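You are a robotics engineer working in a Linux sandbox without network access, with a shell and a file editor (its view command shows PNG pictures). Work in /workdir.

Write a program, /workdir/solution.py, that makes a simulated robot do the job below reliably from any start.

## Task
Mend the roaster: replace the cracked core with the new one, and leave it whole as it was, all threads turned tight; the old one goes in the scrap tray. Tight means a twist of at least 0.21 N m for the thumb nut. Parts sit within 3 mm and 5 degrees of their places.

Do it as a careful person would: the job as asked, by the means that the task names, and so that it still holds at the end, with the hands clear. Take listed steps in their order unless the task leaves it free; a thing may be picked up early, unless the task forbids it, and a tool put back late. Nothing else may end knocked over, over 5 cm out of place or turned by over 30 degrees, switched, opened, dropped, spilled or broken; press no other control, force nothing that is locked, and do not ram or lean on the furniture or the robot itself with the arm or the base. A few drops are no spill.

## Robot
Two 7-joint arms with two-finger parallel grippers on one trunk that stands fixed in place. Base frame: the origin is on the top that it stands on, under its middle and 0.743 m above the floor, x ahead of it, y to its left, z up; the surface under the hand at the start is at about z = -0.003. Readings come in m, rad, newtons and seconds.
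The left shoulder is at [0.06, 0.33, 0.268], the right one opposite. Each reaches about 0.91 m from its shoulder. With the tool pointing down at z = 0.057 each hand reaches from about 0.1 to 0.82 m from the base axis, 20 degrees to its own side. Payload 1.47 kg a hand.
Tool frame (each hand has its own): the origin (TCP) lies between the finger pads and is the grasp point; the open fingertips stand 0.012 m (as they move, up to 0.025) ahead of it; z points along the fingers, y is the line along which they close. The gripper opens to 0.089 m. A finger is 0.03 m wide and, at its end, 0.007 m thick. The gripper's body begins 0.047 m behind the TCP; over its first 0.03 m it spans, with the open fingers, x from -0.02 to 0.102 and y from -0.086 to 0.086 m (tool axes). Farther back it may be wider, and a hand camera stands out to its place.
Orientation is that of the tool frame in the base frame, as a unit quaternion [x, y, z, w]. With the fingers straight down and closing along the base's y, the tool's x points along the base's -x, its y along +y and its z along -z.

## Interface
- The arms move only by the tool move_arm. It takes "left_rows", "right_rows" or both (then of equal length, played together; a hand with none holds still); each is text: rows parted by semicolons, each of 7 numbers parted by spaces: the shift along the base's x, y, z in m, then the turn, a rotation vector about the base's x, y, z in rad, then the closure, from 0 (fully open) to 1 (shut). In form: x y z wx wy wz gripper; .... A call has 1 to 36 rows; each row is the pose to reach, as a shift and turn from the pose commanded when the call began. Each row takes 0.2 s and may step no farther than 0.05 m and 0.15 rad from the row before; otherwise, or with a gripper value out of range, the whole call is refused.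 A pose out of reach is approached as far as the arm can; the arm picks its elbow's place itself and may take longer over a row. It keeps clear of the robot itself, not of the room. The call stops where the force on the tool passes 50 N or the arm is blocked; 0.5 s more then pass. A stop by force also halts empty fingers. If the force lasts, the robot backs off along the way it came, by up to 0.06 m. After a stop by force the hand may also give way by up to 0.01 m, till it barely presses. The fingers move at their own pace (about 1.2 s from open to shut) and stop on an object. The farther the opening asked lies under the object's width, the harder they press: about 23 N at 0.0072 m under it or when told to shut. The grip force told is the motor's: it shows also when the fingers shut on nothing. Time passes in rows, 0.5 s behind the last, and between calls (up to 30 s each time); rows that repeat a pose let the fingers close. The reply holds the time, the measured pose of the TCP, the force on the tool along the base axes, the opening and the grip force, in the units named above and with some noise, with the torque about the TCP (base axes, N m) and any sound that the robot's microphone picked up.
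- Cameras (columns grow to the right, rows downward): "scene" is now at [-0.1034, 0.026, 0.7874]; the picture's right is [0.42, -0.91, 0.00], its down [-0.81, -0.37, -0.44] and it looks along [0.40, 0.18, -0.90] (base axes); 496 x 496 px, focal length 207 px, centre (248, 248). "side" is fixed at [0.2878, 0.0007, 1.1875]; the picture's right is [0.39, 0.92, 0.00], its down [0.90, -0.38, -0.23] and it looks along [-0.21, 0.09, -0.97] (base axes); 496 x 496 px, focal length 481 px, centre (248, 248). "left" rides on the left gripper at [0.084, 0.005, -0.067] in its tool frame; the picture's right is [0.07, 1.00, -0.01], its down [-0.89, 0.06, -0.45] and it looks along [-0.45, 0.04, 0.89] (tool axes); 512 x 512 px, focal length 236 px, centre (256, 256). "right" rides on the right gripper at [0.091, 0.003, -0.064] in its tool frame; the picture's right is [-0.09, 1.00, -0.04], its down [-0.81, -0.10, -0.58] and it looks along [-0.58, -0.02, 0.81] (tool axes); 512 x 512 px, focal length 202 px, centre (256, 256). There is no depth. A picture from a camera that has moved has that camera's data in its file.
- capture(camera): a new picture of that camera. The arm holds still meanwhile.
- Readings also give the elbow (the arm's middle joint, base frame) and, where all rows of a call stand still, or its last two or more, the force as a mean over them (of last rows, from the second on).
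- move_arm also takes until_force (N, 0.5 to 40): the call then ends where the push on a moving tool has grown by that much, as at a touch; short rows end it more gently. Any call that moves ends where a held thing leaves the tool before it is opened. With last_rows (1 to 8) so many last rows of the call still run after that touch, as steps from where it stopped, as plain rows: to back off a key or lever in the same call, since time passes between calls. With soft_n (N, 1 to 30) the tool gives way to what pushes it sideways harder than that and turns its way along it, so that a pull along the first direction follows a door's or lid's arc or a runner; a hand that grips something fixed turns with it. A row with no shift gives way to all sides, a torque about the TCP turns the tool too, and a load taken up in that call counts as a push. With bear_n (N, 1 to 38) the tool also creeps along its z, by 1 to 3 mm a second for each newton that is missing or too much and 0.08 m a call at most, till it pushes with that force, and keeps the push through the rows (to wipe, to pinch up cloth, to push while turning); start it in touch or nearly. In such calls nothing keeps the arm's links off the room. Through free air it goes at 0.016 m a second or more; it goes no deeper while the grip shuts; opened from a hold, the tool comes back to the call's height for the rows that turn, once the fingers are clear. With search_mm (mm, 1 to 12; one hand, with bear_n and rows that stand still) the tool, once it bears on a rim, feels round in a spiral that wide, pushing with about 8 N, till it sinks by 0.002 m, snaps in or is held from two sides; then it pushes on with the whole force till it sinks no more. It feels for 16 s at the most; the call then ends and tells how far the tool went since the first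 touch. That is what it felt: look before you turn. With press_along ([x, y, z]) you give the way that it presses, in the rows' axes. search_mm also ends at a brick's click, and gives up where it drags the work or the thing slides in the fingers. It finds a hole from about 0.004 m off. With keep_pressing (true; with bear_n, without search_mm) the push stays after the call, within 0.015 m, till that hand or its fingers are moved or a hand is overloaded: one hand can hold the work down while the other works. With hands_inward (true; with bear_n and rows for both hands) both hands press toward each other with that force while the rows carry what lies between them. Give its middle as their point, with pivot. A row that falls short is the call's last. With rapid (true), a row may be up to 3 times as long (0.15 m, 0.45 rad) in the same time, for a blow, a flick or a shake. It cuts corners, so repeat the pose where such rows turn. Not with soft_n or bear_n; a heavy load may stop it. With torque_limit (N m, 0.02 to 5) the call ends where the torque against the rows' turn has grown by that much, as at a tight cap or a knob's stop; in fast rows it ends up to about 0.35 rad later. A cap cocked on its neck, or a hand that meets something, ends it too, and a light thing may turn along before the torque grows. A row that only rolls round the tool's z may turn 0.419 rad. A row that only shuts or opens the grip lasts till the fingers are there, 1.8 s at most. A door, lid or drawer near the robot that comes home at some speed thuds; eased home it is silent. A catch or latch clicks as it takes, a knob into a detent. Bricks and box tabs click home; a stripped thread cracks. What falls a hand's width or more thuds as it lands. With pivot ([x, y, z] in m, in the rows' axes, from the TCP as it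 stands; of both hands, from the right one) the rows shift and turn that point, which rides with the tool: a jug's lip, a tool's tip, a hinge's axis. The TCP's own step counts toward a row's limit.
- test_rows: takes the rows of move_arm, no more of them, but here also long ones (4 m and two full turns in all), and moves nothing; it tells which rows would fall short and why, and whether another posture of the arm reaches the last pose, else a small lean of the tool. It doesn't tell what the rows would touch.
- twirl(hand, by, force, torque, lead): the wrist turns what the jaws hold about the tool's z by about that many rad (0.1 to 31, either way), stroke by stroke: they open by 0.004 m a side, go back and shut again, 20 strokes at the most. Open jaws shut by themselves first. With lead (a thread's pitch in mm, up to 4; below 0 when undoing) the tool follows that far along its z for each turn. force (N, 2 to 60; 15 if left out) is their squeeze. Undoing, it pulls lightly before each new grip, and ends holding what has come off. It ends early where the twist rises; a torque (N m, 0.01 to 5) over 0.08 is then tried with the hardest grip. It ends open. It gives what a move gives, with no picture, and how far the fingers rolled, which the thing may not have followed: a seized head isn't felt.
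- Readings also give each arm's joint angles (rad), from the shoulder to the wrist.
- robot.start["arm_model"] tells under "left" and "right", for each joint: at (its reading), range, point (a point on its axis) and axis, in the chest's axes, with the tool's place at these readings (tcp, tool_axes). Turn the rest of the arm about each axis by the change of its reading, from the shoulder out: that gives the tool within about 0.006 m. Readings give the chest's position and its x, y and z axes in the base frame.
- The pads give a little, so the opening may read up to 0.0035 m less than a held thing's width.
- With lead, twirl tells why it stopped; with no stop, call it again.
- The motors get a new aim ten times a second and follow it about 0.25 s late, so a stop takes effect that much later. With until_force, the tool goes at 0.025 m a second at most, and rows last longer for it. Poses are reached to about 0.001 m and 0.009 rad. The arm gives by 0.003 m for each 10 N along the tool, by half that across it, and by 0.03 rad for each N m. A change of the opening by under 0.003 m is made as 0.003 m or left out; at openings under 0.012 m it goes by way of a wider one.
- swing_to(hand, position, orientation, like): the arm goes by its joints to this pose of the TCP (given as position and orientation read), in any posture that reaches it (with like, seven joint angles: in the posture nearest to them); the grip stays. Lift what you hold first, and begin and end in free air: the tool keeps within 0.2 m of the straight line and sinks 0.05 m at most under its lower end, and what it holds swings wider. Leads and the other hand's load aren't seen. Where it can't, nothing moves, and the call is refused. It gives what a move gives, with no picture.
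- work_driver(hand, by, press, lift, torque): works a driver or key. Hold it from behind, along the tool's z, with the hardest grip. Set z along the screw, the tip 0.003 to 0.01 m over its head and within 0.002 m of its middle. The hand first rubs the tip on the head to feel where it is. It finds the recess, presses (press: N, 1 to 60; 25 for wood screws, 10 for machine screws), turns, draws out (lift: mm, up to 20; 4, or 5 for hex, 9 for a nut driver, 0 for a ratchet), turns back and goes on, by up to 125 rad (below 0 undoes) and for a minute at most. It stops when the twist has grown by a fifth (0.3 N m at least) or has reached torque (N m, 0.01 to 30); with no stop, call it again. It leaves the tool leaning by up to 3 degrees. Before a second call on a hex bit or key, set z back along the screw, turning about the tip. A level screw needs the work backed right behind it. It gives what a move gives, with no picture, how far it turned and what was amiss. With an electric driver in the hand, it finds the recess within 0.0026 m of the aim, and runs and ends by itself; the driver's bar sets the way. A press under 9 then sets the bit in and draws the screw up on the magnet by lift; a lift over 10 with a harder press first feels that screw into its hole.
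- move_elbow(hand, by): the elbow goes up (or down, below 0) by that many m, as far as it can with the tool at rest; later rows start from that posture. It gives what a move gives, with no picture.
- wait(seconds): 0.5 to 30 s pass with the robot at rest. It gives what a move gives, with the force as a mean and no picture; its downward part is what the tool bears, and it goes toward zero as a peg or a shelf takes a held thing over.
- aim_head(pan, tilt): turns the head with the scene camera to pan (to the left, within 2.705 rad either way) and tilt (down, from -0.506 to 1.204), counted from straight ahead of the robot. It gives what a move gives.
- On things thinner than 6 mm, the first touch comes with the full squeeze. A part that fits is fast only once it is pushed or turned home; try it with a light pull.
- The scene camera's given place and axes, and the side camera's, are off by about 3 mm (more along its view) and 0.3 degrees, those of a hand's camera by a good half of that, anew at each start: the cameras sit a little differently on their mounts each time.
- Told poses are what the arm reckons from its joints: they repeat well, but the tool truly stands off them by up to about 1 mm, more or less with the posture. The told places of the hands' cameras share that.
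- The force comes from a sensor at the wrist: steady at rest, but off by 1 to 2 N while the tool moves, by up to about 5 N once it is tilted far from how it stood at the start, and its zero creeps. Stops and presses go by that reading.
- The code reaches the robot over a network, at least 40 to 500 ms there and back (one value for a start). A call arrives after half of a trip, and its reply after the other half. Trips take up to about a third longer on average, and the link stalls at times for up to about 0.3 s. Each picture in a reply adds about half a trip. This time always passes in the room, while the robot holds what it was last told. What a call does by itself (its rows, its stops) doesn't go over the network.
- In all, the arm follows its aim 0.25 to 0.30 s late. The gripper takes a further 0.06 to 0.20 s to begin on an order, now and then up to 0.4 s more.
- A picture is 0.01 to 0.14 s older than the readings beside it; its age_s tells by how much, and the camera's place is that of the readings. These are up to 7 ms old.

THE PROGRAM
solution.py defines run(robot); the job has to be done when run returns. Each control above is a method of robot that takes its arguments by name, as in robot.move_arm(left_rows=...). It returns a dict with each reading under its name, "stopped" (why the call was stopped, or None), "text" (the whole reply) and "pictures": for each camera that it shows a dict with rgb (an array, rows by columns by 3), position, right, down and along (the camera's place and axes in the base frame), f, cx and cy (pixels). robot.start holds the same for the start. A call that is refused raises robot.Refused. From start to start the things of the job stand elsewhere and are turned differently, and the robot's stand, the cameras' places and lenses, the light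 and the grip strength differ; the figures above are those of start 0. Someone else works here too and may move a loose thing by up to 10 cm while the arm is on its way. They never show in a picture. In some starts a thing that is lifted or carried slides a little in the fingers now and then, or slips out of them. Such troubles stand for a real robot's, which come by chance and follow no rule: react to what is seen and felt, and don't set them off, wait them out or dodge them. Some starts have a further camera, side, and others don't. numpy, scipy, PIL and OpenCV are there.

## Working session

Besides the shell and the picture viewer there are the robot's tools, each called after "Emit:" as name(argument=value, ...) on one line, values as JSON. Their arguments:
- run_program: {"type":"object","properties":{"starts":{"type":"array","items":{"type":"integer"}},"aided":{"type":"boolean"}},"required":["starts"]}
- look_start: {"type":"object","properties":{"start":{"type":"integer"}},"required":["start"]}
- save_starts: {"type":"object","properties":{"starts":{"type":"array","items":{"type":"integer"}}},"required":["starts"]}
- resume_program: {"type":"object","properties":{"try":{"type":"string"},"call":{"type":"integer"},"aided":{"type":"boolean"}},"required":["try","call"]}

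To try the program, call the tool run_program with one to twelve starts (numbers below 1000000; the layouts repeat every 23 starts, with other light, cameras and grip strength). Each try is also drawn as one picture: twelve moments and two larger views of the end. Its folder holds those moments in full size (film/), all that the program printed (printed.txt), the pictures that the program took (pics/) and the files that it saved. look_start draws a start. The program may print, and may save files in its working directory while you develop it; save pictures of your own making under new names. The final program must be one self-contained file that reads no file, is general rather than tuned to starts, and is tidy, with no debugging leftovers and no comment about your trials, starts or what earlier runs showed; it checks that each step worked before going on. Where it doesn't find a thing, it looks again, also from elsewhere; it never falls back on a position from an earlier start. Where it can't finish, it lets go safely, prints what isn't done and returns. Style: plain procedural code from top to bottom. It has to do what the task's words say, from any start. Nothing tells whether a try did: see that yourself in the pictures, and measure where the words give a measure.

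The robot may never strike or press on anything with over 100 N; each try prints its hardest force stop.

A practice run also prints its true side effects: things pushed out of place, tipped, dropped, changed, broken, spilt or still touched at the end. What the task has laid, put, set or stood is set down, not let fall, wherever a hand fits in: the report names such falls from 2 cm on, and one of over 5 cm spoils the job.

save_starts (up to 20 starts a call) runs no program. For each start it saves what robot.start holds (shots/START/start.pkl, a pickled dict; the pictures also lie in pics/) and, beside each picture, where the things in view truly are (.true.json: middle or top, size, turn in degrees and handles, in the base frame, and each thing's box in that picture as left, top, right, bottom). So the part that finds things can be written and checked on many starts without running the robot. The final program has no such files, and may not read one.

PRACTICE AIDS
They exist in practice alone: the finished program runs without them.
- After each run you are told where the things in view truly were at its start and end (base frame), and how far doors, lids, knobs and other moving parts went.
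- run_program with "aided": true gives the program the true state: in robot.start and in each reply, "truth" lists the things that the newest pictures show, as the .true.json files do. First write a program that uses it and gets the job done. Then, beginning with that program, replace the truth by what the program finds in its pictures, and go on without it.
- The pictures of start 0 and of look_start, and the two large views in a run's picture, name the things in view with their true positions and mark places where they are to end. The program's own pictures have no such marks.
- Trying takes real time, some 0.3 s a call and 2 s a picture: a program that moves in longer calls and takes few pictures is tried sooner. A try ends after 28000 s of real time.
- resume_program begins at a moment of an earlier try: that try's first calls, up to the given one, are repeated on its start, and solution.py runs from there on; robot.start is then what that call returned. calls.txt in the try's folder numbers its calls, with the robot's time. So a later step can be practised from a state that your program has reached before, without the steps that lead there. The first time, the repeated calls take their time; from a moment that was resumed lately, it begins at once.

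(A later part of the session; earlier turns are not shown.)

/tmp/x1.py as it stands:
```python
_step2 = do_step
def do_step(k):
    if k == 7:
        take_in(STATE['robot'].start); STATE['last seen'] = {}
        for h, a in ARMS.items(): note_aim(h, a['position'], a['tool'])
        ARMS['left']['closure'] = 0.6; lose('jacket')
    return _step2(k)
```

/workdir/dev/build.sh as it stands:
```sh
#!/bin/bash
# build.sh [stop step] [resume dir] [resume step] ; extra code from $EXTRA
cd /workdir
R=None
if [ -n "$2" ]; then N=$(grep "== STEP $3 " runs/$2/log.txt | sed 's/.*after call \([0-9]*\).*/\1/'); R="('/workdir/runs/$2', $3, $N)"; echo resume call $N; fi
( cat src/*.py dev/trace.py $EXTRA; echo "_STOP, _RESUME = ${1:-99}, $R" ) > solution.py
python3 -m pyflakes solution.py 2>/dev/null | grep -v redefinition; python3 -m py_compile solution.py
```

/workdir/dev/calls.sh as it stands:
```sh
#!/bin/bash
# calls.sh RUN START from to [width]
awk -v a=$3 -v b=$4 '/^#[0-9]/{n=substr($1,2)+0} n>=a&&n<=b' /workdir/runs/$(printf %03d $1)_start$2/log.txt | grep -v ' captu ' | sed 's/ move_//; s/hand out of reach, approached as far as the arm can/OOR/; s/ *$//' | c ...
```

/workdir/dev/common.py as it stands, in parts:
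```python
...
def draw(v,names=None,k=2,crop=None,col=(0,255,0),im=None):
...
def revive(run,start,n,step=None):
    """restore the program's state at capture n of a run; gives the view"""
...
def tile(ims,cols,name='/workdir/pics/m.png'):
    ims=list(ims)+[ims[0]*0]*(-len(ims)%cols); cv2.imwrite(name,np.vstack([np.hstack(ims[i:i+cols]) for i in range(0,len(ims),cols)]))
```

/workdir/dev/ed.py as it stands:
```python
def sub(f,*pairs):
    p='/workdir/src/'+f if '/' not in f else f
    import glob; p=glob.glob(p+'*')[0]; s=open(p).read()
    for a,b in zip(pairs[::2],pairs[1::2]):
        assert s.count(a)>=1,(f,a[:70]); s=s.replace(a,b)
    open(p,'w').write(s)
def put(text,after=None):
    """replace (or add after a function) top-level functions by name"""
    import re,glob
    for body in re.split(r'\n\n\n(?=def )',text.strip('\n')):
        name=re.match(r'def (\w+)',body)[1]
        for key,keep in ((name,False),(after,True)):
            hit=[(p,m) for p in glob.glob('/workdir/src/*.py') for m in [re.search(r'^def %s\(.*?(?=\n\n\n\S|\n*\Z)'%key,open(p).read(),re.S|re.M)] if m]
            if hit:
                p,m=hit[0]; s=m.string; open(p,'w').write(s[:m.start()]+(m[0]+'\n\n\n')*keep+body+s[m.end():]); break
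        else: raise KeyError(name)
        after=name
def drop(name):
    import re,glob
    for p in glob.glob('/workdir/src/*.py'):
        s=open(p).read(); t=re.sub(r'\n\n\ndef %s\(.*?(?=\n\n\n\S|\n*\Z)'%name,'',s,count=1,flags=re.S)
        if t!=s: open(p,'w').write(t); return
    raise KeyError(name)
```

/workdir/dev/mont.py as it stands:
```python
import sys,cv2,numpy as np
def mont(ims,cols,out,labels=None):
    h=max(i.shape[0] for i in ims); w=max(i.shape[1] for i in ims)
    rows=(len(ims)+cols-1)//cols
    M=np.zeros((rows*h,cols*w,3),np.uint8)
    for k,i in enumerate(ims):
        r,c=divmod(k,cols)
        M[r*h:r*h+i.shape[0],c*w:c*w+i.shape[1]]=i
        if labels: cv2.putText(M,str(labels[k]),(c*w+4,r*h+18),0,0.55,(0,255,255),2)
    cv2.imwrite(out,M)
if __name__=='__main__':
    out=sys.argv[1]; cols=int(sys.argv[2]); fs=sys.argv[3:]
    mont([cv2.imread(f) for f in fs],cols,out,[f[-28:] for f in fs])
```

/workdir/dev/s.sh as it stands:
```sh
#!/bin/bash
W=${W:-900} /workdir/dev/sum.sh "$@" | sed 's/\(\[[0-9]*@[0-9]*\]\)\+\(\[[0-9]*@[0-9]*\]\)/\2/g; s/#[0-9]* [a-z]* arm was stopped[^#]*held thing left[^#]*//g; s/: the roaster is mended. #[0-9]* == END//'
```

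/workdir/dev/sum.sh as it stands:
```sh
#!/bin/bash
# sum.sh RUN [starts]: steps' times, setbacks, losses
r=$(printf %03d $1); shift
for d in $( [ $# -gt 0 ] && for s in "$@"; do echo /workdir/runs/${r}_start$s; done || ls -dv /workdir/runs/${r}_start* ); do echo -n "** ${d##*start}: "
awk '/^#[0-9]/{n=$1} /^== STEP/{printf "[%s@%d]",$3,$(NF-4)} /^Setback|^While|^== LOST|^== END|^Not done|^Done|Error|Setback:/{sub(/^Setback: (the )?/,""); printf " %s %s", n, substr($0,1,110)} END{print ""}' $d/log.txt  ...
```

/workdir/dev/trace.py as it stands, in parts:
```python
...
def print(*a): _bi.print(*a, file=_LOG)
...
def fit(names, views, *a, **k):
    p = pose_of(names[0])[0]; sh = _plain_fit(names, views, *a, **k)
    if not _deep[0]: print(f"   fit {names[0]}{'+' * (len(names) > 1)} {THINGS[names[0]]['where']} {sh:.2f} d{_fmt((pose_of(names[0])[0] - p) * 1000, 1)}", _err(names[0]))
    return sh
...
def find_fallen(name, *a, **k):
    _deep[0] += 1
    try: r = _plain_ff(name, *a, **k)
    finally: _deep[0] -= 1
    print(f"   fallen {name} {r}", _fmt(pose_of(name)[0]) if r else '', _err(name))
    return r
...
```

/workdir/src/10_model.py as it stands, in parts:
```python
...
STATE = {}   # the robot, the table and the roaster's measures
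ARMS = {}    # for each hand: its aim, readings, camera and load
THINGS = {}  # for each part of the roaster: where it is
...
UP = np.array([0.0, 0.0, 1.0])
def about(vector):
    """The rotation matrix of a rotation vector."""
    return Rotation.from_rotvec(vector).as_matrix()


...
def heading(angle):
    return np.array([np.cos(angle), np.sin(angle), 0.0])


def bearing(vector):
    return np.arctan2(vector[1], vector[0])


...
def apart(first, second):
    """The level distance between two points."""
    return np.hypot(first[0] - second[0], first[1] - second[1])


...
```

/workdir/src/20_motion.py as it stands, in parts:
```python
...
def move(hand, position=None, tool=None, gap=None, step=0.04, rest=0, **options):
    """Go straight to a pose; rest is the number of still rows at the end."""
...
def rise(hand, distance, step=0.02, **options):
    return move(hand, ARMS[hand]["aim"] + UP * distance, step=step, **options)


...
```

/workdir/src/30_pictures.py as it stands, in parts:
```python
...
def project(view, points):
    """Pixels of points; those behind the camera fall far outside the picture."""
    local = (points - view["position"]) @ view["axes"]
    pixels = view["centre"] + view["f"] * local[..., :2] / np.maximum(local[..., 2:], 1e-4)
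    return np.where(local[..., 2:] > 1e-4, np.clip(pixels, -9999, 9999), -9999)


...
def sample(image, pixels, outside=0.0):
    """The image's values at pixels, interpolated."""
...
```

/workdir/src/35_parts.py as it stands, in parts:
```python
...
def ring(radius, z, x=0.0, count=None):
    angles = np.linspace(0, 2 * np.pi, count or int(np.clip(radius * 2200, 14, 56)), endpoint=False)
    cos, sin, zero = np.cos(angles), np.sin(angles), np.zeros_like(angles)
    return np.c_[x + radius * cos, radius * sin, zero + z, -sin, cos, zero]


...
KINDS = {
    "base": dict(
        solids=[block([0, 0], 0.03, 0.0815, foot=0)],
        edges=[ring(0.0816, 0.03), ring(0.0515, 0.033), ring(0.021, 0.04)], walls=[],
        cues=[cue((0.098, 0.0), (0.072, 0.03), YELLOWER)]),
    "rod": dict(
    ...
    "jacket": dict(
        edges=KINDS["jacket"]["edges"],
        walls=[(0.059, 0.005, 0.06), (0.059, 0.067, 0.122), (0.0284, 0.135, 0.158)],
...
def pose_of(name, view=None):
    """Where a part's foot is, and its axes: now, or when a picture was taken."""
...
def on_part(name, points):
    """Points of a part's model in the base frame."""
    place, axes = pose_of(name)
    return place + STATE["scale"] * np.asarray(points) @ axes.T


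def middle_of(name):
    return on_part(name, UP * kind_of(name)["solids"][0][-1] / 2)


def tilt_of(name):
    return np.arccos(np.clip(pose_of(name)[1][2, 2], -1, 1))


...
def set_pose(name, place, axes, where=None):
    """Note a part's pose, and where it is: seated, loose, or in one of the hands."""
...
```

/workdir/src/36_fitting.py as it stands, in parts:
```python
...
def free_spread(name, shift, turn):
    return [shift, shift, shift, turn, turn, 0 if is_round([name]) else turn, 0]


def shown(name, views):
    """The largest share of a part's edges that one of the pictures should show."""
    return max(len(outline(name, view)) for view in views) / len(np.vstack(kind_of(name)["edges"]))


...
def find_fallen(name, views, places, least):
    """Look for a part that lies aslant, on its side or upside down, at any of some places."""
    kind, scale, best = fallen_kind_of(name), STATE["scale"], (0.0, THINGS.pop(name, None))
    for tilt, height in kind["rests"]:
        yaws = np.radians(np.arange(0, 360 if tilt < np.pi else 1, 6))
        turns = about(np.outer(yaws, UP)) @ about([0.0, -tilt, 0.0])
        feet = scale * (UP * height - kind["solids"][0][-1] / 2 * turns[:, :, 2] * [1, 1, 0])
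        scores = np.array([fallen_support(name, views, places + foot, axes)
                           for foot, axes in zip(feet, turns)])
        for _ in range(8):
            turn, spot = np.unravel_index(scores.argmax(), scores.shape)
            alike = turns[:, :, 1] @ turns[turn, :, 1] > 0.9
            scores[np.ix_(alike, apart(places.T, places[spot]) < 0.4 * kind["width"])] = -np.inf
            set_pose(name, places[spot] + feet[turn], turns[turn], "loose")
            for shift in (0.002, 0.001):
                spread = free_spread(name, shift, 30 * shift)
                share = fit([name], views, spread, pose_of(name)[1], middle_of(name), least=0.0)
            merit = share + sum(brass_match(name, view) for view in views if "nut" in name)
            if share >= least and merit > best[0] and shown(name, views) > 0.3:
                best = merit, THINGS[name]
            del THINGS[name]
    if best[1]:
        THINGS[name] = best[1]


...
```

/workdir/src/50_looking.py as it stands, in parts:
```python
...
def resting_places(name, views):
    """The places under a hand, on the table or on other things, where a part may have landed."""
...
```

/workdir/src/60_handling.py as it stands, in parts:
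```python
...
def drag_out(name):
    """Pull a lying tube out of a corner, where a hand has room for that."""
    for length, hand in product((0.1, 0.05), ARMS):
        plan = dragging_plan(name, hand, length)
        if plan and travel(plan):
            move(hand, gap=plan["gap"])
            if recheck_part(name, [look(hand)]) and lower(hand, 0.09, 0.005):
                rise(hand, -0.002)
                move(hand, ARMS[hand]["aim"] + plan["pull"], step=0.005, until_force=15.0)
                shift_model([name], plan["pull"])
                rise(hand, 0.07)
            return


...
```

```bash
cd /workdir && cat > /tmp/t.py <<'EOF'
exec(open('/workdir/dev/common.py').read())
ims=[]
for r,pair in ((60,(341,343)),(60,(345,347)),(60,(349,351)),(60,(353,355)),(59,(353,355)),(59,(367,369))):
    vs=[revive(r,123,n) for n in pair]; THINGS.pop('jacket',None); STATE['last seen']={}
    pl=resting_places('jacket',vs); t=time.time()
    true=np.array([0.455,0.428,0]); 
    find_fallen('jacket',vs,pl,0.2)
    if 'jacket' in THINGS: o=(middle_of('jacket').round(3),round(fit(['jacket'],vs,free_spread('jacket',1e-4,1e-3),least=2),2),round(shown('jacket',vs),2))
    else: o=None
    ax=about(UP*np.radians(51+180))@about([0,-np.pi/2,0]); set_pose('jacket',np.array([0.415,0.378,0.051]),ax,'loose')
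    sh=fit(['jacket'],vs,free_spread('jacket',2e-3,3e-2),ax,middle_of('jacket'),least=0)
    print(pair,len(pl),apart(pl.T,true).min().round(3),o,'| true',round(sh,2),round(shown('jacket',vs),2),round(time.time()-t))
    ims+=[cv2.resize(draw(v,['jacket']),(260,260),interpolation=cv2.INTER_AREA) for v in vs]
tile(ims,6)
EOF
python3 /tmp/t.py | sed 's/np.float64//g'
```

```text
(341, 343) 3007 0.001 (array([0.453, 0.427, 0.052]), (0.46), 0.65) | true 0.59 0.58 8
(345, 347) 2466 0.0 (array([0.472, 0.447, 0.049]), (0.53), 0.95) | true 0.65 0.65 6
(349, 351) 268 0.055 (array([0.179, 0.161, 0.089]), (0.23), 1.09) | true 0.76 0.11 3
(353, 355) 3142 0.002 (array([0.455, 0.428, 0.051]), (0.44), 0.92) | true 0.62 0.7 7
(353, 355) 2238 0.001 (array([0.455, 0.427, 0.052]), (0.66), 0.5) | true 0.65 0.5 6
(367, 369) 3219 0.002 (array([0.455, 0.428, 0.051]), (0.65), 0.69) | true 0.65 0.69 8
```

View /workdir/pics/m.png

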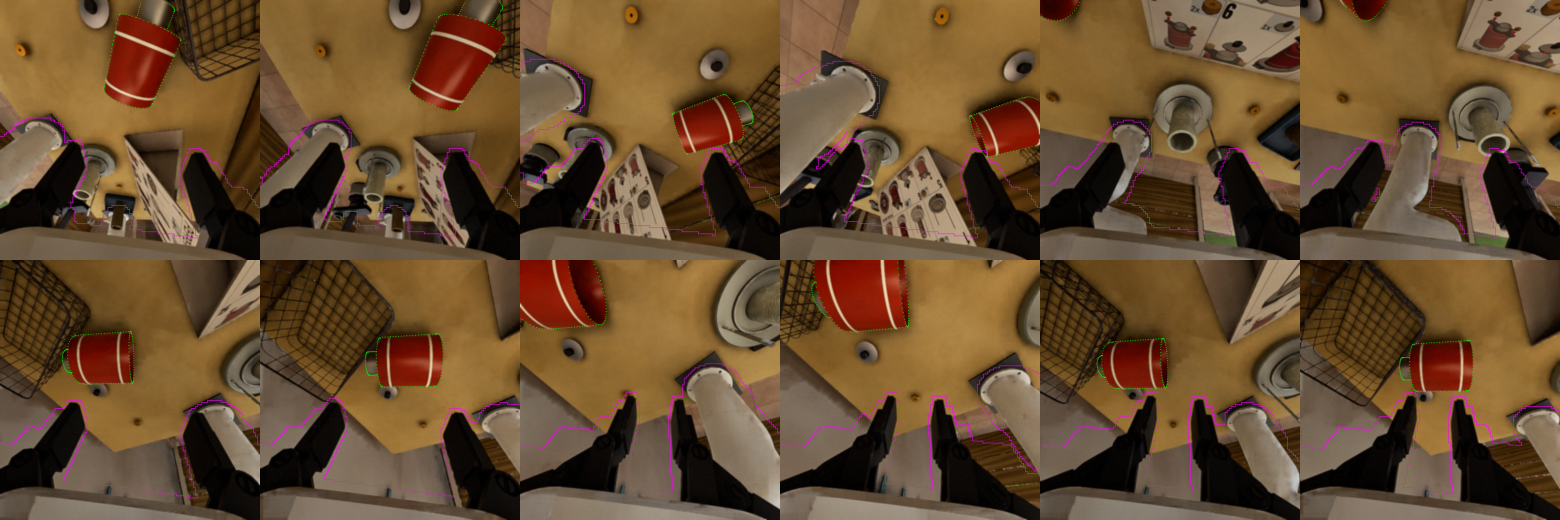

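```bash
cd /workdir && cat > /tmp/t2.py <<'EOF'
exec(open('/workdir/dev/common.py').read())
_f=fit
def fit(n,v,s,*a,**k):
    r=_f(n,v,s,*a,**k); print(f"{r:.2f}",end=' ')
    if s[0]<0.0015: print((middle_of(n[0])*1000).round(), round(np.degrees(bearing(pose_of(n[0])[1][:,2]))),round(np.degrees(tilt_of(n[0]))),end=' | ')
    return r
for r,pair in ((60,(341,343)),(60,(345,347)),(60,(353,355))):
    vs=[revive(r,123,n) for n in pair]; THINGS.pop('jacket',None); STATE['last seen']={}
    find_fallen('jacket',vs,resting_places('jacket',vs),0.2); print()
EOF
python3 /tmp/t2.py
```

```text
0.28 0.33 [422. 387.  49.] 51 89 | 0.23 0.24 [400. 405.  49.] 52 90 | 0.33 0.33 [482. 460.  50.] -130 91 | 0.35 0.34 [441. 411.  49.] 51 90 | 0.22 0.28 [443. 369.  51.] 50 89 | 0.47 0.47 [453. 427.  52.] -129 88 | 0.26 0.27 [178. 158.  88.] 48 91 | 0.32 0.33 [469. 388.  50.] 140 98 | 
0.48 0.53 [472. 447.  49.] -124 94 | 0.32 0.37 [487. 468.  52.] -133 87 | 0.30 0.31 [435. 508.  86.] -121 91 | 0.32 0.33 [457. 460.  49.] -137 90 | 0.28 0.29 [454. 501.  60.] -123 91 | 0.21 0.22 [481. 396.  52.] 145 91 | 0.25 0.27 [426. 393.  51.] 68 87 | 0.49 0.50 [467. 442.  50.] 48 93 | 
0.45 0.43 [455. 428.  51.] -129 90 | 0.23 0.22 [424. 392.  49.] 49 88 | 0.33 0.33 [431. 538.  62.] 5 91 | 0.34 0.40 [479. 458.  49.] -130 97 | 0.35 0.36 [439. 409.  49.] -130 91 | 0.30 0.30 [446. 484.  50.] -129 97 | 0.39 0.39 [439. 409.  50.] 50 89 | 0.12 0.15 [393. 416.  52.] 45 88 | 
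```

```bash
cd /workdir && cat > /tmp/t3.py <<'EOF'
exec(open('/workdir/dev/common.py').read())
for r,s,n in ((60,123,367),(60,123,385),(60,123,364),(56,83,376),(58,108,229)):
    v=revive(r,s,n)
    if 'jacket' not in THINGS: continue
    p,ax=pose_of('jacket'); eye=(v['position']-p)@ax; z=np.arange(0.004,0.126,0.0005)
    P=on_part('jacket',0.0588*heading(bearing(eye))+np.outer(z,UP)); g=sample(v['smooth'],project(v,P))[:,1]
    m=g>(np.median(g)+g.max())/2; lab,k=ndimage.label(m)
    print(r,n,[(round(float(z[lab==i].min()),4),round(float(z[lab==i].max()),4)) for i in range(1,k+1)])
EOF
python3 /tmp/t3.py
```

```text
60 367 [(0.0185, 0.0225), (0.1015, 0.1055)]
60 385 [(0.02, 0.0235), (0.1025, 0.1065)]
60 364 [(0.0195, 0.024), (0.1025, 0.106)]
56 376 [(0.1035, 0.108)]
58 229 [(0.021, 0.0235), (0.1025, 0.107)]
```

```bash
cd /workdir && cat > /tmp/e.py <<'EOF'
exec(open('/workdir/dev/ed.py').read())
sub('35','edges=KINDS["jacket"]["edges"],','edges=KINDS["jacket"]["edges"] + [ring(0.059, 0.0195), ring(0.059, 0.1065)],')
sub('36','< 0.4 * kind["width"])] = -np.inf','< min(0.4 * kind["width"], 0.014))] = -np.inf',
'''            scores[np.ix_(alike, apart(places.T, places[spot]) < min(0.4 * kind["width"], 0.014))] = -np.inf
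''','''            near = apart(places.T, places[spot]) < min(0.4 * kind["width"], 0.015)
            scores[np.ix_(alike, near)] = -np.inf
''')
sub('60','''                rise(hand, -0.002)
                move(hand, ARMS[hand]["aim"] + plan["pull"], step=0.005, until_force=15.0)
''','''                move(hand, ARMS[hand]["aim"] + plan["pull"], step=0.004, bear_n=12.0)
''')
EOF
python3 /tmp/e.py; python3 /tmp/t.py | sed 's/np.float64//g'; EXTRA=/tmp/x1.py dev/build.sh 8 059_start123 7
```

```text
(341, 343) 3007 0.001 (array([0.454, 0.428, 0.052]), (0.66), 0.84) | true 0.66 0.84 9
(345, 347) 2466 0.0 (array([0.453, 0.428, 0.052]), (0.68), 0.92) | true 0.67 0.92 7
(349, 351) 268 0.055 (array([0.179, 0.16 , 0.09 ]), (0.23), 0.85) | true 0.86 0.14 3
(353, 355) 3142 0.002 (array([0.455, 0.428, 0.052]), (0.65), 0.96) | true 0.65 0.96 9
(353, 355) 2238 0.001 (array([0.455, 0.428, 0.053]), (0.62), 0.69) | true 0.62 0.69 7
(367, 369) 3219 0.002 (array([0.455, 0.428, 0.051]), (0.67), 0.96) | true 0.67 0.96 9
resume call 338
```

Emit:
resume_program(try="059_start123", call=351, aided=true)

```text
start 123: the program ran to its end; ended at 646 s after 68 calls; force stops 0; side effects: none; picture: runs/061_start123/film.png
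truly, at the start (base frame, m): roaster base middle [0.173, 0.16, 0.082], turned -99.0 degrees; new core middle [0.273, 0.468, 0.054], turned -72.0 degrees; roaster jacket middle [0.179, 0.159, 0.101], turned -99.0 degrees; clamp yoke middle [0.179, 0.159, 0.155], turned -99.0 degrees; roaster lid middle [0.179, 0.159, 0.191], turned -99.0 degrees; thumb nut middle [0.19, 0.23, 0.168], turned -99.0 degrees; thumb nut middle [0.168, 0.089, 0.168], turned -99.0 degrees; scrap tray top [0.134, -0.18, -0.003], turned -117.0 degrees; leaflet middle [0.39, 0.016, 0.126], turned -100.0 degrees; wire basket middle [0.611, 0.508, 0.057], turned -86.0 degrees
truly, at the end (base frame, m): roaster base middle [0.173, 0.16, 0.082], turned -99.0 degrees; new core middle [0.179, 0.159, 0.083], turned 156.0 degrees; roaster jacket middle [0.179, 0.159, 0.101], turned -101.0 degrees; clamp yoke middle [0.31, -0.335, -0.001], turned -45.0 degrees; roaster lid middle [0.402, 0.551, 0.011], turned 57.0 degrees; thumb nut middle [0.195, -0.035, 0.001], turned 144.0 degrees; thumb nut middle [0.2, 0.556, 0.001], turned 100.0 degrees; cracked core middle [0.136, -0.179, 0.058], turned -21.0 degrees; scrap tray top [0.134, -0.18, -0.003], turned -117.0 degrees; leaflet middle [0.39, 0.016, 0.126], turned -100.0 degrees; scrap tray middle [0.134, -0.18, 0.009], turned -117.0 degrees
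```

```bash
cd /workdir && dev/s.sh 61; grep -B2 -A3 "bear" runs/061_*/log.txt | cut -c1-150 | head -24
```

```text
** 123:   == LOST jacket [0.385,0.37,-0.006] [][7@0] #374 == LOST jacket [0.395,0.375,-0.007] [([0.394, 0.375, 0.072], 0)][8@645]
#351 554.2 move_ l [0.4373,0.406,0.1003] y0.89 F[-1.2,-0.2,6.6] Mz0.04 g0.087/14 until=3.0 TOUCH 
#352 555.0 move_ l [0.4363,0.4059,0.1009] y0.89 F[-0.1,1.1,1.7] Mz-0.01 g0.089/1 until=3.0 TOUCH 
#353 561.3 move_ l [0.3772,0.329,0.0988] y0.89 F[3.,5.5,12.1] Mz-0.05 g0.0877/27 bear_=12.0  
   shift [-63.2,-77.5,-0.]
#354 562.5 move_ l [0.3724,0.3284,0.1369] y0.89 F[-0.3,1.7,1.1] Mz-0.02 g0.087/0  stopped in row 3 (left hand): the held thing left the tool; the comm
Setback: the left arm was stopped in row 3 (left hand): the held thing left the tool; the commanded pose is now the measured one.
```

```bash
cd /workdir && dev/build.sh; rm -rf /tmp/src_061; cp -r src /tmp/src_061; dev/calls.sh 59 114 300 356 110 | grep "fit yoke\|plan\|Setback" | head -24
```

```text
  plan left seated room 0.025 lean 0.00 stroke -0.0 [0.225,-0.108,0.154]
   fit yoke left 0.85 d[-0.4,0.2,0.2]
   fit yoke left 0.87 d[0.1,-0.3,-0.2]
   fit yoke left 0.84 d[-0.1,-0.,-0.2]
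   fit yoke left 0.85 d[0.,-0.1,0.4]
   fit yoke left 0.88 d[0.1,0.3,-0.1]
   fit yoke left 0.85 d[-0.3,-0.1,0.2]
   fit yoke left 0.85 d[0.1,0.3,0.4]
   fit yoke left 0.84 d[0.1,0.2,-0.4]
   fit yoke left 0.87 d[-0.1,-0.3,0.2]
   fit yoke left 0.86 d[0.1,-0.2,0.5]
   fit yoke left 0.87 d[0.1,0.2,0.6]
Setback: the yoke does not go into its seat.
  plan left midway room 0.025 lean 0.03 stroke -0.0 [0.31,0.09,-0.002]
```

Emit:
run_program(starts=[119,125,126,127,128,129,130,131,132,133,134,135])

```text
start 119: the program ran to its end; ended at 910 s after 626 calls; force stops 0; side effects: none; picture: runs/062_start119/film.png
truly, at the start (base frame, m): roaster base middle [0.176, -0.102, 0.086], turned -81.0 degrees; new core middle [0.105, 0.211, 0.056], turned -91.0 degrees; roaster jacket middle [0.182, -0.101, 0.106], turned -81.0 degrees; clamp yoke middle [0.182, -0.101, 0.162], turned -81.0 degrees; roaster lid middle [0.182, -0.101, 0.199], turned -81.0 degrees; thumb nut middle [0.17, -0.027, 0.176], turned -81.0 degrees; thumb nut middle [0.193, -0.174, 0.176], turned -81.0 degrees; scrap tray top [0.153, -0.509, -0.002], turned -103.0 degrees; leaflet middle [0.463, -0.097, 0.129], turned -92.0 degrees; scrap tray middle [0.153, -0.509, 0.009], turned -103.0 degrees
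truly, at the end (base frame, m): roaster base middle [0.176, -0.101, 0.086], turned -81.0 degrees; new core middle [0.181, -0.101, 0.087], turned 61.0 degrees; roaster jacket middle [0.181, -0.1, 0.106], turned 11.0 degrees; clamp yoke middle [0.181, -0.1, 0.162], turned -81.0 degrees; roaster lid middle [0.181, -0.1, 0.199], turned 77.0 degrees; thumb nut middle [0.17, -0.027, 0.176], turned 57.0 degrees; thumb nut middle [0.193, -0.174, 0.176], turned -25.0 degrees; cracked core middle [0.154, -0.508, 0.061], turned -91.0 degrees; scrap tray top [0.153, -0.509, -0.002], turned -103.0 degrees; scrap tray middle [0.153, -0.509, 0.009], turned -103.0 degrees

start 125: the program ran to its end; ended at 1036 s after 656 calls; force stops 0; side effects: none; picture: runs/062_start125/film.png
truly, at the start (base frame, m): roaster base middle [0.224, 0.136, 0.093], turned -75.0 degrees; new core middle [0.177, 0.573, 0.063], turned -95.0 degrees; roaster jacket middle [0.23, 0.138, 0.113], turned -75.0 degrees; clamp yoke middle [0.23, 0.138, 0.169], turned -75.0 degrees; roaster lid middle [0.23, 0.138, 0.207], turned -75.0 degrees; thumb nut middle [0.211, 0.211, 0.183], turned -75.0 degrees; thumb nut middle [0.249, 0.065, 0.183], turned -75.0 degrees; scrap tray top [0.174, -0.168, 0.003], turned -109.0 degrees; leaflet middle [0.502, 0.209, 0.122], turned -104.0 degrees
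truly, at the end (base frame, m): roaster base middle [0.224, 0.134, 0.093], turned -73.0 degrees; new core middle [0.23, 0.136, 0.093], turned -123.0 degrees; roaster jacket middle [0.231, 0.136, 0.113], turned -78.0 degrees; clamp yoke middle [0.231, 0.135, 0.169], turned -73.0 degrees; roaster lid middle [0.23, 0.136, 0.207], turned -73.0 degrees; thumb nut middle [0.208, 0.207, 0.183], turned 37.0 degrees; thumb nut middle [0.253, 0.064, 0.183], turned -174.0 degrees; cracked core middle [0.174, -0.17, 0.067], turned -171.0 degrees; scrap tray top [0.174, -0.168, 0.003], turned -109.0 degrees; scrap tray middle [0.174, -0.168, 0.015], turned -109.0 degrees

start 126: the program ran to its end; ended at 1012 s after 648 calls; force stops 0; side effects: none; picture: runs/062_start126/film.png
truly, at the start (base frame, m): roaster base middle [0.168, -0.117, 0.087], turned -81.0 degrees; new core middle [0.02, 0.17, 0.056], turned -105.0 degrees; roaster jacket middle [0.174, -0.116, 0.108], turned -81.0 degrees; clamp yoke middle [0.174, -0.116, 0.165], turned -81.0 degrees; roaster lid middle [0.174, -0.116, 0.203], turned -81.0 degrees; thumb nut middle [0.162, -0.04, 0.179], turned -81.0 degrees; thumb nut middle [0.186, -0.192, 0.179], turned -81.0 degrees; scrap tray top [0.083, -0.517, -0.005], turned -91.0 degrees; leaflet middle [0.451, -0.188, 0.131], turned -102.0 degrees
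truly, at the end (base frame, m): roaster base middle [0.168, -0.117, 0.087], turned -81.0 degrees; new core middle [0.174, -0.117, 0.087], turned 178.0 degrees; roaster jacket middle [0.174, -0.116, 0.108], turned 11.0 degrees; clamp yoke middle [0.174, -0.117, 0.165], turned -81.0 degrees; roaster lid middle [0.173, -0.116, 0.203], turned -36.0 degrees; thumb nut middle [0.162, -0.04, 0.179], turned -11.0 degrees; thumb nut middle [0.185, -0.192, 0.179], turned 83.0 degrees; cracked core middle [0.085, -0.515, 0.06], turned 180.0 degrees; scrap tray top [0.083, -0.517, -0.005], turned -91.0 degrees; scrap tray middle [0.083, -0.517, 0.006], turned -91.0 degrees

start 127: the program ran to its end; ended at 894 s after 608 calls; force stops 0; side effects: none; picture: runs/062_start127/film.png
truly, at the start (base frame, m): roaster base middle [0.201, -0.105, 0.093], turned -60.0 degrees; new core middle [0.092, 0.145, 0.061], turned -135.0 degrees; roaster jacket middle [0.206, -0.102, 0.114], turned -60.0 degrees; clamp yoke middle [0.206, -0.102, 0.174], turned -60.0 degrees; roaster lid middle [0.206, -0.102, 0.214], turned -60.0 degrees; thumb nut middle [0.167, -0.033, 0.188], turned -60.0 degrees; thumb nut middle [0.246, -0.171, 0.188], turned -60.0 degrees; leaflet middle [0.484, -0.097, 0.131], turned -85.0 degrees
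truly, at the end (base frame, m): roaster base middle [0.201, -0.105, 0.093], turned -61.0 degrees; new core middle [0.206, -0.102, 0.093], turned 165.0 degrees; roaster jacket middle [0.205, -0.102, 0.114], turned -79.0 degrees; clamp yoke middle [0.206, -0.101, 0.174], turned -61.0 degrees; roaster lid middle [0.205, -0.101, 0.214], turned -147.0 degrees; thumb nut middle [0.167, -0.032, 0.188], turned 173.0 degrees; thumb nut middle [0.245, -0.171, 0.188], turned -138.0 degrees; cracked core middle [0.138, -0.492, 0.065], turned -84.0 degrees; scrap tray top [0.14, -0.494, -0.002], turned -91.0 degrees; scrap tray middle [0.14, -0.494, 0.009], turned -91.0 degrees; leaflet middle [0.484, -0.097, 0.131], turned -85.0 degrees

start 128: the program ran to its end; ended at 1307 s after 721 calls; force stops 0; side effects: none; picture: runs/062_start128/film.png
truly, at the start (base frame, m): roaster base middle [0.172, -0.162, 0.091], turned -107.0 degrees; new core middle [0.004, 0.176, 0.06], turned -44.0 degrees; roaster jacket middle [0.178, -0.164, 0.112], turned -107.0 degrees; clamp yoke middle [0.178, -0.164, 0.17], turned -107.0 degrees; roaster lid middle [0.178, -0.164, 0.209], turned -107.0 degrees; thumb nut middle [0.2, -0.09, 0.184], turned -107.0 degrees; thumb nut middle [0.156, -0.238, 0.184], turned -107.0 degrees; scrap tray top [0.126, -0.533, -0.001], turned -89.0 degrees; leaflet middle [0.444, -0.108, 0.123], turned -101.0 degrees
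truly, at the end (base frame, m): roaster base middle [0.172, -0.162, 0.091], turned -107.0 degrees; new core middle [0.178, -0.165, 0.092], turned -144.0 degrees; roaster jacket middle [0.179, -0.163, 0.112], turned 74.0 degrees; clamp yoke middle [0.179, -0.164, 0.17], turned -106.0 degrees; roaster lid middle [0.18, -0.164, 0.209], turned -38.0 degrees; thumb nut middle [0.2, -0.09, 0.184], turned -113.0 degrees; thumb nut middle [0.156, -0.238, 0.184], turned -20.0 degrees; cracked core middle [0.13, -0.534, 0.064], turned 158.0 degrees; scrap tray top [0.126, -0.533, -0.001], turned -89.0 degrees; leaflet middle [0.444, -0.108, 0.123], turned -101.0 degrees; scrap tray middle [0.126, -0.533, 0.009], turned -89.0 degrees; wire basket middle [0.501, 0.251, 0.05], turned -106.0 degrees

start 129: the program ran to its end; ended at 1226 s after 742 calls; force stops 0; side effects: none; picture: runs/062_start129/film.png
truly, at the start (base frame, m): roaster base middle [0.227, -0.127, 0.093], turned -65.0 degrees; new core middle [0.114, 0.192, 0.062], turned -125.0 degrees; roaster jacket middle [0.232, -0.125, 0.113], turned -65.0 degrees; clamp yoke middle [0.232, -0.125, 0.17], turned -65.0 degrees; roaster lid middle [0.232, -0.125, 0.208], turned -65.0 degrees; thumb nut middle [0.2, -0.056, 0.184], turned -65.0 degrees; thumb nut middle [0.265, -0.193, 0.184], turned -65.0 degrees; scrap tray top [0.18, -0.532, 0.002], turned -72.0 degrees; leaflet middle [0.483, -0.16, 0.13], turned -95.0 degrees
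truly, at the end (base frame, m): roaster base middle [0.2, -0.13, 0.093], turned -41.0 degrees; new core middle [0.205, -0.125, 0.093], turned -112.0 degrees; roaster jacket middle [0.205, -0.127, 0.113], turned 30.0 degrees; clamp yoke middle [0.205, -0.126, 0.17], turned -42.0 degrees; roaster lid middle [0.205, -0.128, 0.208], turned -41.0 degrees; thumb nut middle [0.147, -0.076, 0.184], turned -33.0 degrees; thumb nut middle [0.262, -0.176, 0.184], turned 70.0 degrees; cracked core middle [0.181, -0.532, 0.066], turned 151.0 degrees; scrap tray top [0.18, -0.532, 0.002], turned -72.0 degrees; leaflet middle [0.483, -0.16, 0.13], turned -95.0 degrees; scrap tray middle [0.18, -0.532, 0.013], turned -72.0 degrees; wire basket middle [0.471, 0.296, 0.055], turned -86.0 degrees

start 130: the program ran to its end; ended at 1400 s after 973 calls; force stops 0; side effects: none; picture: runs/062_start130/film.png
truly, at the start (base frame, m): roaster base middle [0.147, -0.131, 0.081], turned -83.0 degrees; new core middle [0.142, 0.175, 0.053], turned -111.0 degrees; roaster jacket middle [0.153, -0.13, 0.1], turned -83.0 degrees; clamp yoke middle [0.153, -0.13, 0.153], turned -83.0 degrees; roaster lid middle [0.153, -0.13, 0.188], turned -83.0 degrees; thumb nut middle [0.145, -0.06, 0.166], turned -83.0 degrees; thumb nut middle [0.161, -0.2, 0.166], turned -83.0 degrees; scrap tray top [0.147, -0.546, -0.002], turned -76.0 degrees; leaflet middle [0.399, -0.299, 0.132], turned -88.0 degrees; wire basket middle [0.42, 0.232, 0.05], turned -117.0 degrees; scrap tray middle [0.147, -0.546, 0.009], turned -76.0 degrees
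truly, at the end (base frame, m): roaster base middle [0.147, -0.13, 0.081], turned -84.0 degrees; new core middle [0.153, -0.13, 0.081], turned -96.0 degrees; roaster jacket middle [0.154, -0.129, 0.1], turned -83.0 degrees; clamp yoke middle [0.153, -0.13, 0.153], turned -83.0 degrees; roaster lid middle [0.154, -0.128, 0.188], turned -58.0 degrees; thumb nut middle [0.145, -0.06, 0.166], turned -76.0 degrees; thumb nut middle [0.161, -0.2, 0.166], turned 6.0 degrees; cracked core middle [0.147, -0.547, 0.057], turned -131.0 degrees; scrap tray top [0.147, -0.546, -0.002], turned -76.0 degrees; scrap tray middle [0.147, -0.546, 0.009], turned -76.0 degrees; wire basket middle [0.42, 0.232, 0.05], turned -117.0 degrees; leaflet middle [0.399, -0.299, 0.132], turned -88.0 degrees

start 131: the program ran to its end; ended at 1045 s after 693 calls; force stops 0; side effects: none; picture: runs/062_start131/film.png
truly, at the start (base frame, m): roaster base middle [0.245, 0.204, 0.09], turned -135.0 degrees; new core middle [0.275, 0.465, 0.059], turned -72.0 degrees; roaster jacket middle [0.249, 0.2, 0.111], turned -135.0 degrees; clamp yoke middle [0.249, 0.2, 0.169], turned -135.0 degrees; roaster lid middle [0.249, 0.2, 0.207], turned -135.0 degrees; thumb nut middle [0.304, 0.255, 0.183], turned -135.0 degrees; thumb nut middle [0.195, 0.145, 0.183], turned -135.0 degrees; scrap tray top [0.173, -0.162, -0.002], turned -90.0 degrees; wire basket middle [0.574, 0.585, 0.055], turned -95.0 degrees
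truly, at the end (base frame, m): roaster base middle [0.245, 0.205, 0.09], turned -134.0 degrees; new core middle [0.25, 0.201, 0.09], turned -111.0 degrees; roaster jacket middle [0.249, 0.199, 0.111], turned -180.0 degrees; clamp yoke middle [0.249, 0.201, 0.169], turned -135.0 degrees; roaster lid middle [0.249, 0.201, 0.207], turned -45.0 degrees; thumb nut middle [0.303, 0.255, 0.183], turned -13.0 degrees; thumb nut middle [0.195, 0.145, 0.183], turned 23.0 degrees; cracked core middle [0.173, -0.16, 0.063], turned 174.0 degrees; scrap tray top [0.173, -0.162, -0.002], turned -90.0 degrees; scrap tray middle [0.173, -0.162, 0.01], turned -90.0 degrees

start 132: the program ran to its end; ended at 1919 s after 1448 calls; force stops 0; side effects: none; picture: runs/062_start132/film.png
truly, at the start (base frame, m): roaster base middle [0.108, -0.156, 0.079], turned -106.0 degrees; new core middle [0.152, 0.2, 0.051], turned -59.0 degrees; roaster jacket middle [0.114, -0.158, 0.098], turned -106.0 degrees; clamp yoke middle [0.114, -0.158, 0.151], turned -106.0 degrees; roaster lid middle [0.114, -0.158, 0.185], turned -106.0 degrees; thumb nut middle [0.133, -0.091, 0.163], turned -106.0 degrees; thumb nut middle [0.095, -0.225, 0.163], turned -106.0 degrees; scrap tray top [0.038, -0.561, -0.004], turned -85.0 degrees; leaflet middle [0.363, -0.212, 0.12], turned -107.0 degrees; wire basket middle [0.46, 0.145, 0.048], turned -83.0 degrees; scrap tray middle [0.038, -0.561, 0.007], turned -85.0 degrees
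truly, at the end (base frame, m): roaster base middle [0.104, -0.161, 0.079], turned -112.0 degrees; new core middle [0.11, -0.163, 0.08], turned 61.0 degrees; roaster jacket middle [0.109, -0.163, 0.098], turned 26.0 degrees; clamp yoke middle [0.109, -0.163, 0.15], turned -112.0 degrees; roaster lid middle [0.109, -0.164, 0.185], turned -127.0 degrees; thumb nut middle [0.135, -0.098, 0.163], turned 161.0 degrees; thumb nut middle [0.084, -0.228, 0.163], turned -90.0 degrees; cracked core middle [0.041, -0.561, 0.055], turned 91.0 degrees; scrap tray top [0.038, -0.561, -0.004], turned -85.0 degrees; wire basket middle [0.46, 0.145, 0.048], turned -83.0 degrees; scrap tray middle [0.038, -0.561, 0.007], turned -85.0 degrees; leaflet middle [0.363, -0.212, 0.12], turned -107.0 degrees

start 133: the program ran to its end; ended at 869 s after 613 calls; force stops 0; side effects: none; picture: runs/062_start133/film.png
truly, at the start (base frame, m): roaster base middle [0.161, -0.084, 0.079], turned -93.0 degrees; new core middle [0.003, 0.145, 0.051], turned -42.0 degrees; roaster jacket middle [0.167, -0.084, 0.098], turned -93.0 degrees; clamp yoke middle [0.167, -0.084, 0.152], turned -93.0 degrees; roaster lid middle [0.167, -0.084, 0.187], turned -93.0 degrees; thumb nut middle [0.171, -0.013, 0.164], turned -93.0 degrees; thumb nut middle [0.163, -0.155, 0.164], turned -93.0 degrees; scrap tray top [0.158, -0.485, -0.005], turned -89.0 degrees; leaflet middle [0.488, -0.264, 0.117], turned -98.0 degrees; wire basket middle [0.444, 0.278, 0.055], turned -62.0 degrees
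truly, at the end (base frame, m): roaster base middle [0.161, -0.083, 0.079], turned -93.0 degrees; new core middle [0.167, -0.083, 0.08], turned -86.0 degrees; roaster jacket middle [0.166, -0.083, 0.098], turned 173.0 degrees; clamp yoke middle [0.167, -0.083, 0.152], turned -94.0 degrees; roaster lid middle [0.167, -0.083, 0.187], turned -26.0 degrees; thumb nut middle [0.171, -0.013, 0.164], turned -118.0 degrees; thumb nut middle [0.163, -0.155, 0.164], turned 104.0 degrees; cracked core middle [0.163, -0.483, 0.055], turned -163.0 degrees; scrap tray middle [0.158, -0.485, 0.005], turned -89.0 degrees; leaflet middle [0.488, -0.264, 0.117], turned -98.0 degrees

start 134: the program ran to its end; ended at 856 s after 567 calls; force stops 0; side effects: none; picture: runs/062_start134/film.png
truly, at the start (base frame, m): roaster base middle [0.185, -0.119, 0.081], turned -107.0 degrees; new core middle [0.039, 0.171, 0.053], turned -131.0 degrees; roaster jacket middle [0.19, -0.121, 0.1], turned -107.0 degrees; clamp yoke middle [0.19, -0.121, 0.153], turned -107.0 degrees; roaster lid middle [0.19, -0.121, 0.188], turned -107.0 degrees; thumb nut middle [0.21, -0.053, 0.166], turned -107.0 degrees; thumb nut middle [0.17, -0.188, 0.166], turned -107.0 degrees; leaflet middle [0.467, -0.215, 0.129], turned -78.0 degrees; wire basket middle [0.477, 0.273, 0.053], turned -88.0 degrees; scrap tray middle [0.156, -0.528, 0.008], turned -75.0 degrees
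truly, at the end (base frame, m): roaster base middle [0.185, -0.119, 0.081], turned -108.0 degrees; new core middle [0.19, -0.12, 0.082], turned 123.0 degrees; roaster jacket middle [0.191, -0.12, 0.1], turned -85.0 degrees; clamp yoke middle [0.19, -0.12, 0.153], turned -108.0 degrees; roaster lid middle [0.19, -0.12, 0.188], turned -16.0 degrees; thumb nut middle [0.211, -0.054, 0.166], turned -175.0 degrees; thumb nut middle [0.169, -0.188, 0.166], turned 66.0 degrees; cracked core middle [0.156, -0.528, 0.057], turned -112.0 degrees; scrap tray top [0.156, -0.528, -0.002], turned -75.0 degrees; scrap tray middle [0.156, -0.528, 0.008], turned -75.0 degrees

start 135: the program ran to its end; ended at 1024 s after 777 calls; force stops 0; side effects: none; picture: runs/062_start135/film.png
truly, at the start (base frame, m): roaster base middle [0.18, 0.146, 0.085], turned -85.0 degrees; new core middle [0.137, 0.46, 0.058], turned -90.0 degrees; roaster jacket middle [0.185, 0.147, 0.104], turned -85.0 degrees; clamp yoke middle [0.185, 0.147, 0.156], turned -85.0 degrees; roaster lid middle [0.185, 0.147, 0.19], turned -85.0 degrees; thumb nut middle [0.179, 0.216, 0.168], turned -85.0 degrees; thumb nut middle [0.191, 0.078, 0.168], turned -85.0 degrees; scrap tray top [0.203, -0.19, 0.003], turned -101.0 degrees; leaflet middle [0.494, 0.109, 0.136], turned -105.0 degrees; wire basket middle [0.531, 0.622, 0.058], turned -94.0 degrees
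truly, at the end (base frame, m): roaster base middle [0.179, 0.146, 0.085], turned -84.0 degrees; new core middle [0.185, 0.147, 0.086], turned 169.0 degrees; roaster jacket middle [0.186, 0.147, 0.104], turned -84.0 degrees; clamp yoke middle [0.185, 0.147, 0.156], turned -84.0 degrees; roaster lid middle [0.185, 0.148, 0.19], turned -152.0 degrees; thumb nut middle [0.177, 0.216, 0.168], turned -95.0 degrees; thumb nut middle [0.192, 0.078, 0.168], turned 22.0 degrees; cracked core middle [0.206, -0.189, 0.062], turned 171.0 degrees; scrap tray top [0.203, -0.19, 0.003], turned -101.0 degrees; scrap tray middle [0.203, -0.19, 0.015], turned -101.0 degrees
```

```bash
cd /workdir; W=600 dev/s.sh 62
```

```text
** 119: [8@474] #302 == LOST yoke [0.3,-0.36,-0.006] [] #306 == LOST yoke [0.288,-0.323,-0.007] [][15@853] #626 Done t 909.8
** 125: [0@29] #80 == LOST first nut [0.296,0.004,0.264] [] #110 == LOST first nut [0.365,-0.275,-0.002] [][15@987] #656 Done t 1036.3
** 126: [15@964] #648 Done t 1012.4
** 127: [3@234] #168 == LOST yoke [0.206,-0.101,0.298] [][7@441] #285 == LOST jacket [0.287,0.2,0.057] [][15@836] #608 Done t 893.9
** 128: [15@1241] #721 Done t 1307.0
** 129: [9@549] #327 == LOST first nut [0.064,-0.116,0.088] [] #351 fingers did not close on the first nut. #362 first nut has left the right hand. #362 == LOST first nut [0.171,-0.018,0.021] [] #393 == LOST first nut [0.265,0.125,-0.002] [] #431 == LOST first nut [0.29,0.196,-0.002] [][15@1157] #742 Done t 1226.0
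** 130: [1@193] #200 == LOST second nut [-0.008,-0.119,0.317] [] #222 == LOST second nut [-0.046,-0.134,0.014] [] #260 == LOST second nut [0.403,0.015,-0.008] [] #291 == LOST second nut [0.403,0.014,0.08] [] #340 == LOST second nut [0.401,0.014,-0.008] [] #
** 131: [10@723] #474 == LOST second nut [0.204,0.003,-0.006] [][15@975] #693 Done t 1045.0
** 132: [15@1850] #1448 Done t 1919.2
** 133: [15@820] #613 Done t 868.5
** 134: [15@811] #567 Done t 855.5
** 135: [15@982] #777 Done t 1023.9
```

```bash
cd /workdir && ls && ls runs | tail -15 && wc -l src/*.py && diff -r src /tmp/src_061 && echo same; cat dev/s.sh; cat dev/calls.sh; cat dev/build.sh
```

```text
__pycache__
dev
pics
runs
shots
solution.py
src
start0
059_start124
060_start123
061_start123
062_start119
062_start125
062_start126
062_start127
062_start128
062_start129
062_start130
062_start131
062_start132
062_start133
062_start134
062_start135
   262 src/10_model.py
   389 src/20_motion.py
   117 src/30_pictures.py
   200 src/35_parts.py
   291 src/36_fitting.py
   173 src/40_room.py
   282 src/50_looking.py
   479 src/60_handling.py
   200 src/70_nuts.py
   132 src/80_job.py
  2525 total
same
#!/bin/bash
W=${W:-900} /workdir/dev/sum.sh "$@" | sed 's/\(\[[0-9]*@[0-9]*\]\)\+\(\[[0-9]*@[0-9]*\]\)/\2/g; s/#[0-9]* [a-z]* arm was stopped[^#]*held thing left[^#]*//g; s/: the roaster is mended. #[0-9]* == END//'
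#!/bin/bash
# calls.sh RUN START from to [width]
awk -v a=$3 -v b=$4 '/^#[0-9]/{n=substr($1,2)+0} n>=a&&n<=b' /workdir/runs/$(printf %03d $1)_start$2/log.txt | grep -v ' captu ' | sed 's/ move_//; s/hand out of reach, approached as far as the arm can/OOR/; s/ *$//' | cut -c1-${5:-170}
#!/bin/bash
# build.sh [stop step] [resume dir] [resume step] ; extra code from $EXTRA
cd /workdir
R=None
if [ -n "$2" ]; then N=$(grep "== STEP $3 " runs/$2/log.txt | sed 's/.*after call \([0-9]*\).*/\1/'); R="('/workdir/runs/$2', $3, $N)"; echo resume call $N; fi
( cat src/*.py dev/trace.py $EXTRA; echo "_STOP, _RESUME = ${1:-99}, $R" ) > solution.py
python3 -m pyflakes solution.py 2>/dev/null | grep -v redefinition; python3 -m py_compile solution.py
```

```bash
cd /workdir && cat runs/062_start130/printed.txt | head -40; echo ------; cat runs/062_start129/printed.txt | head -40
```

```text
------
```

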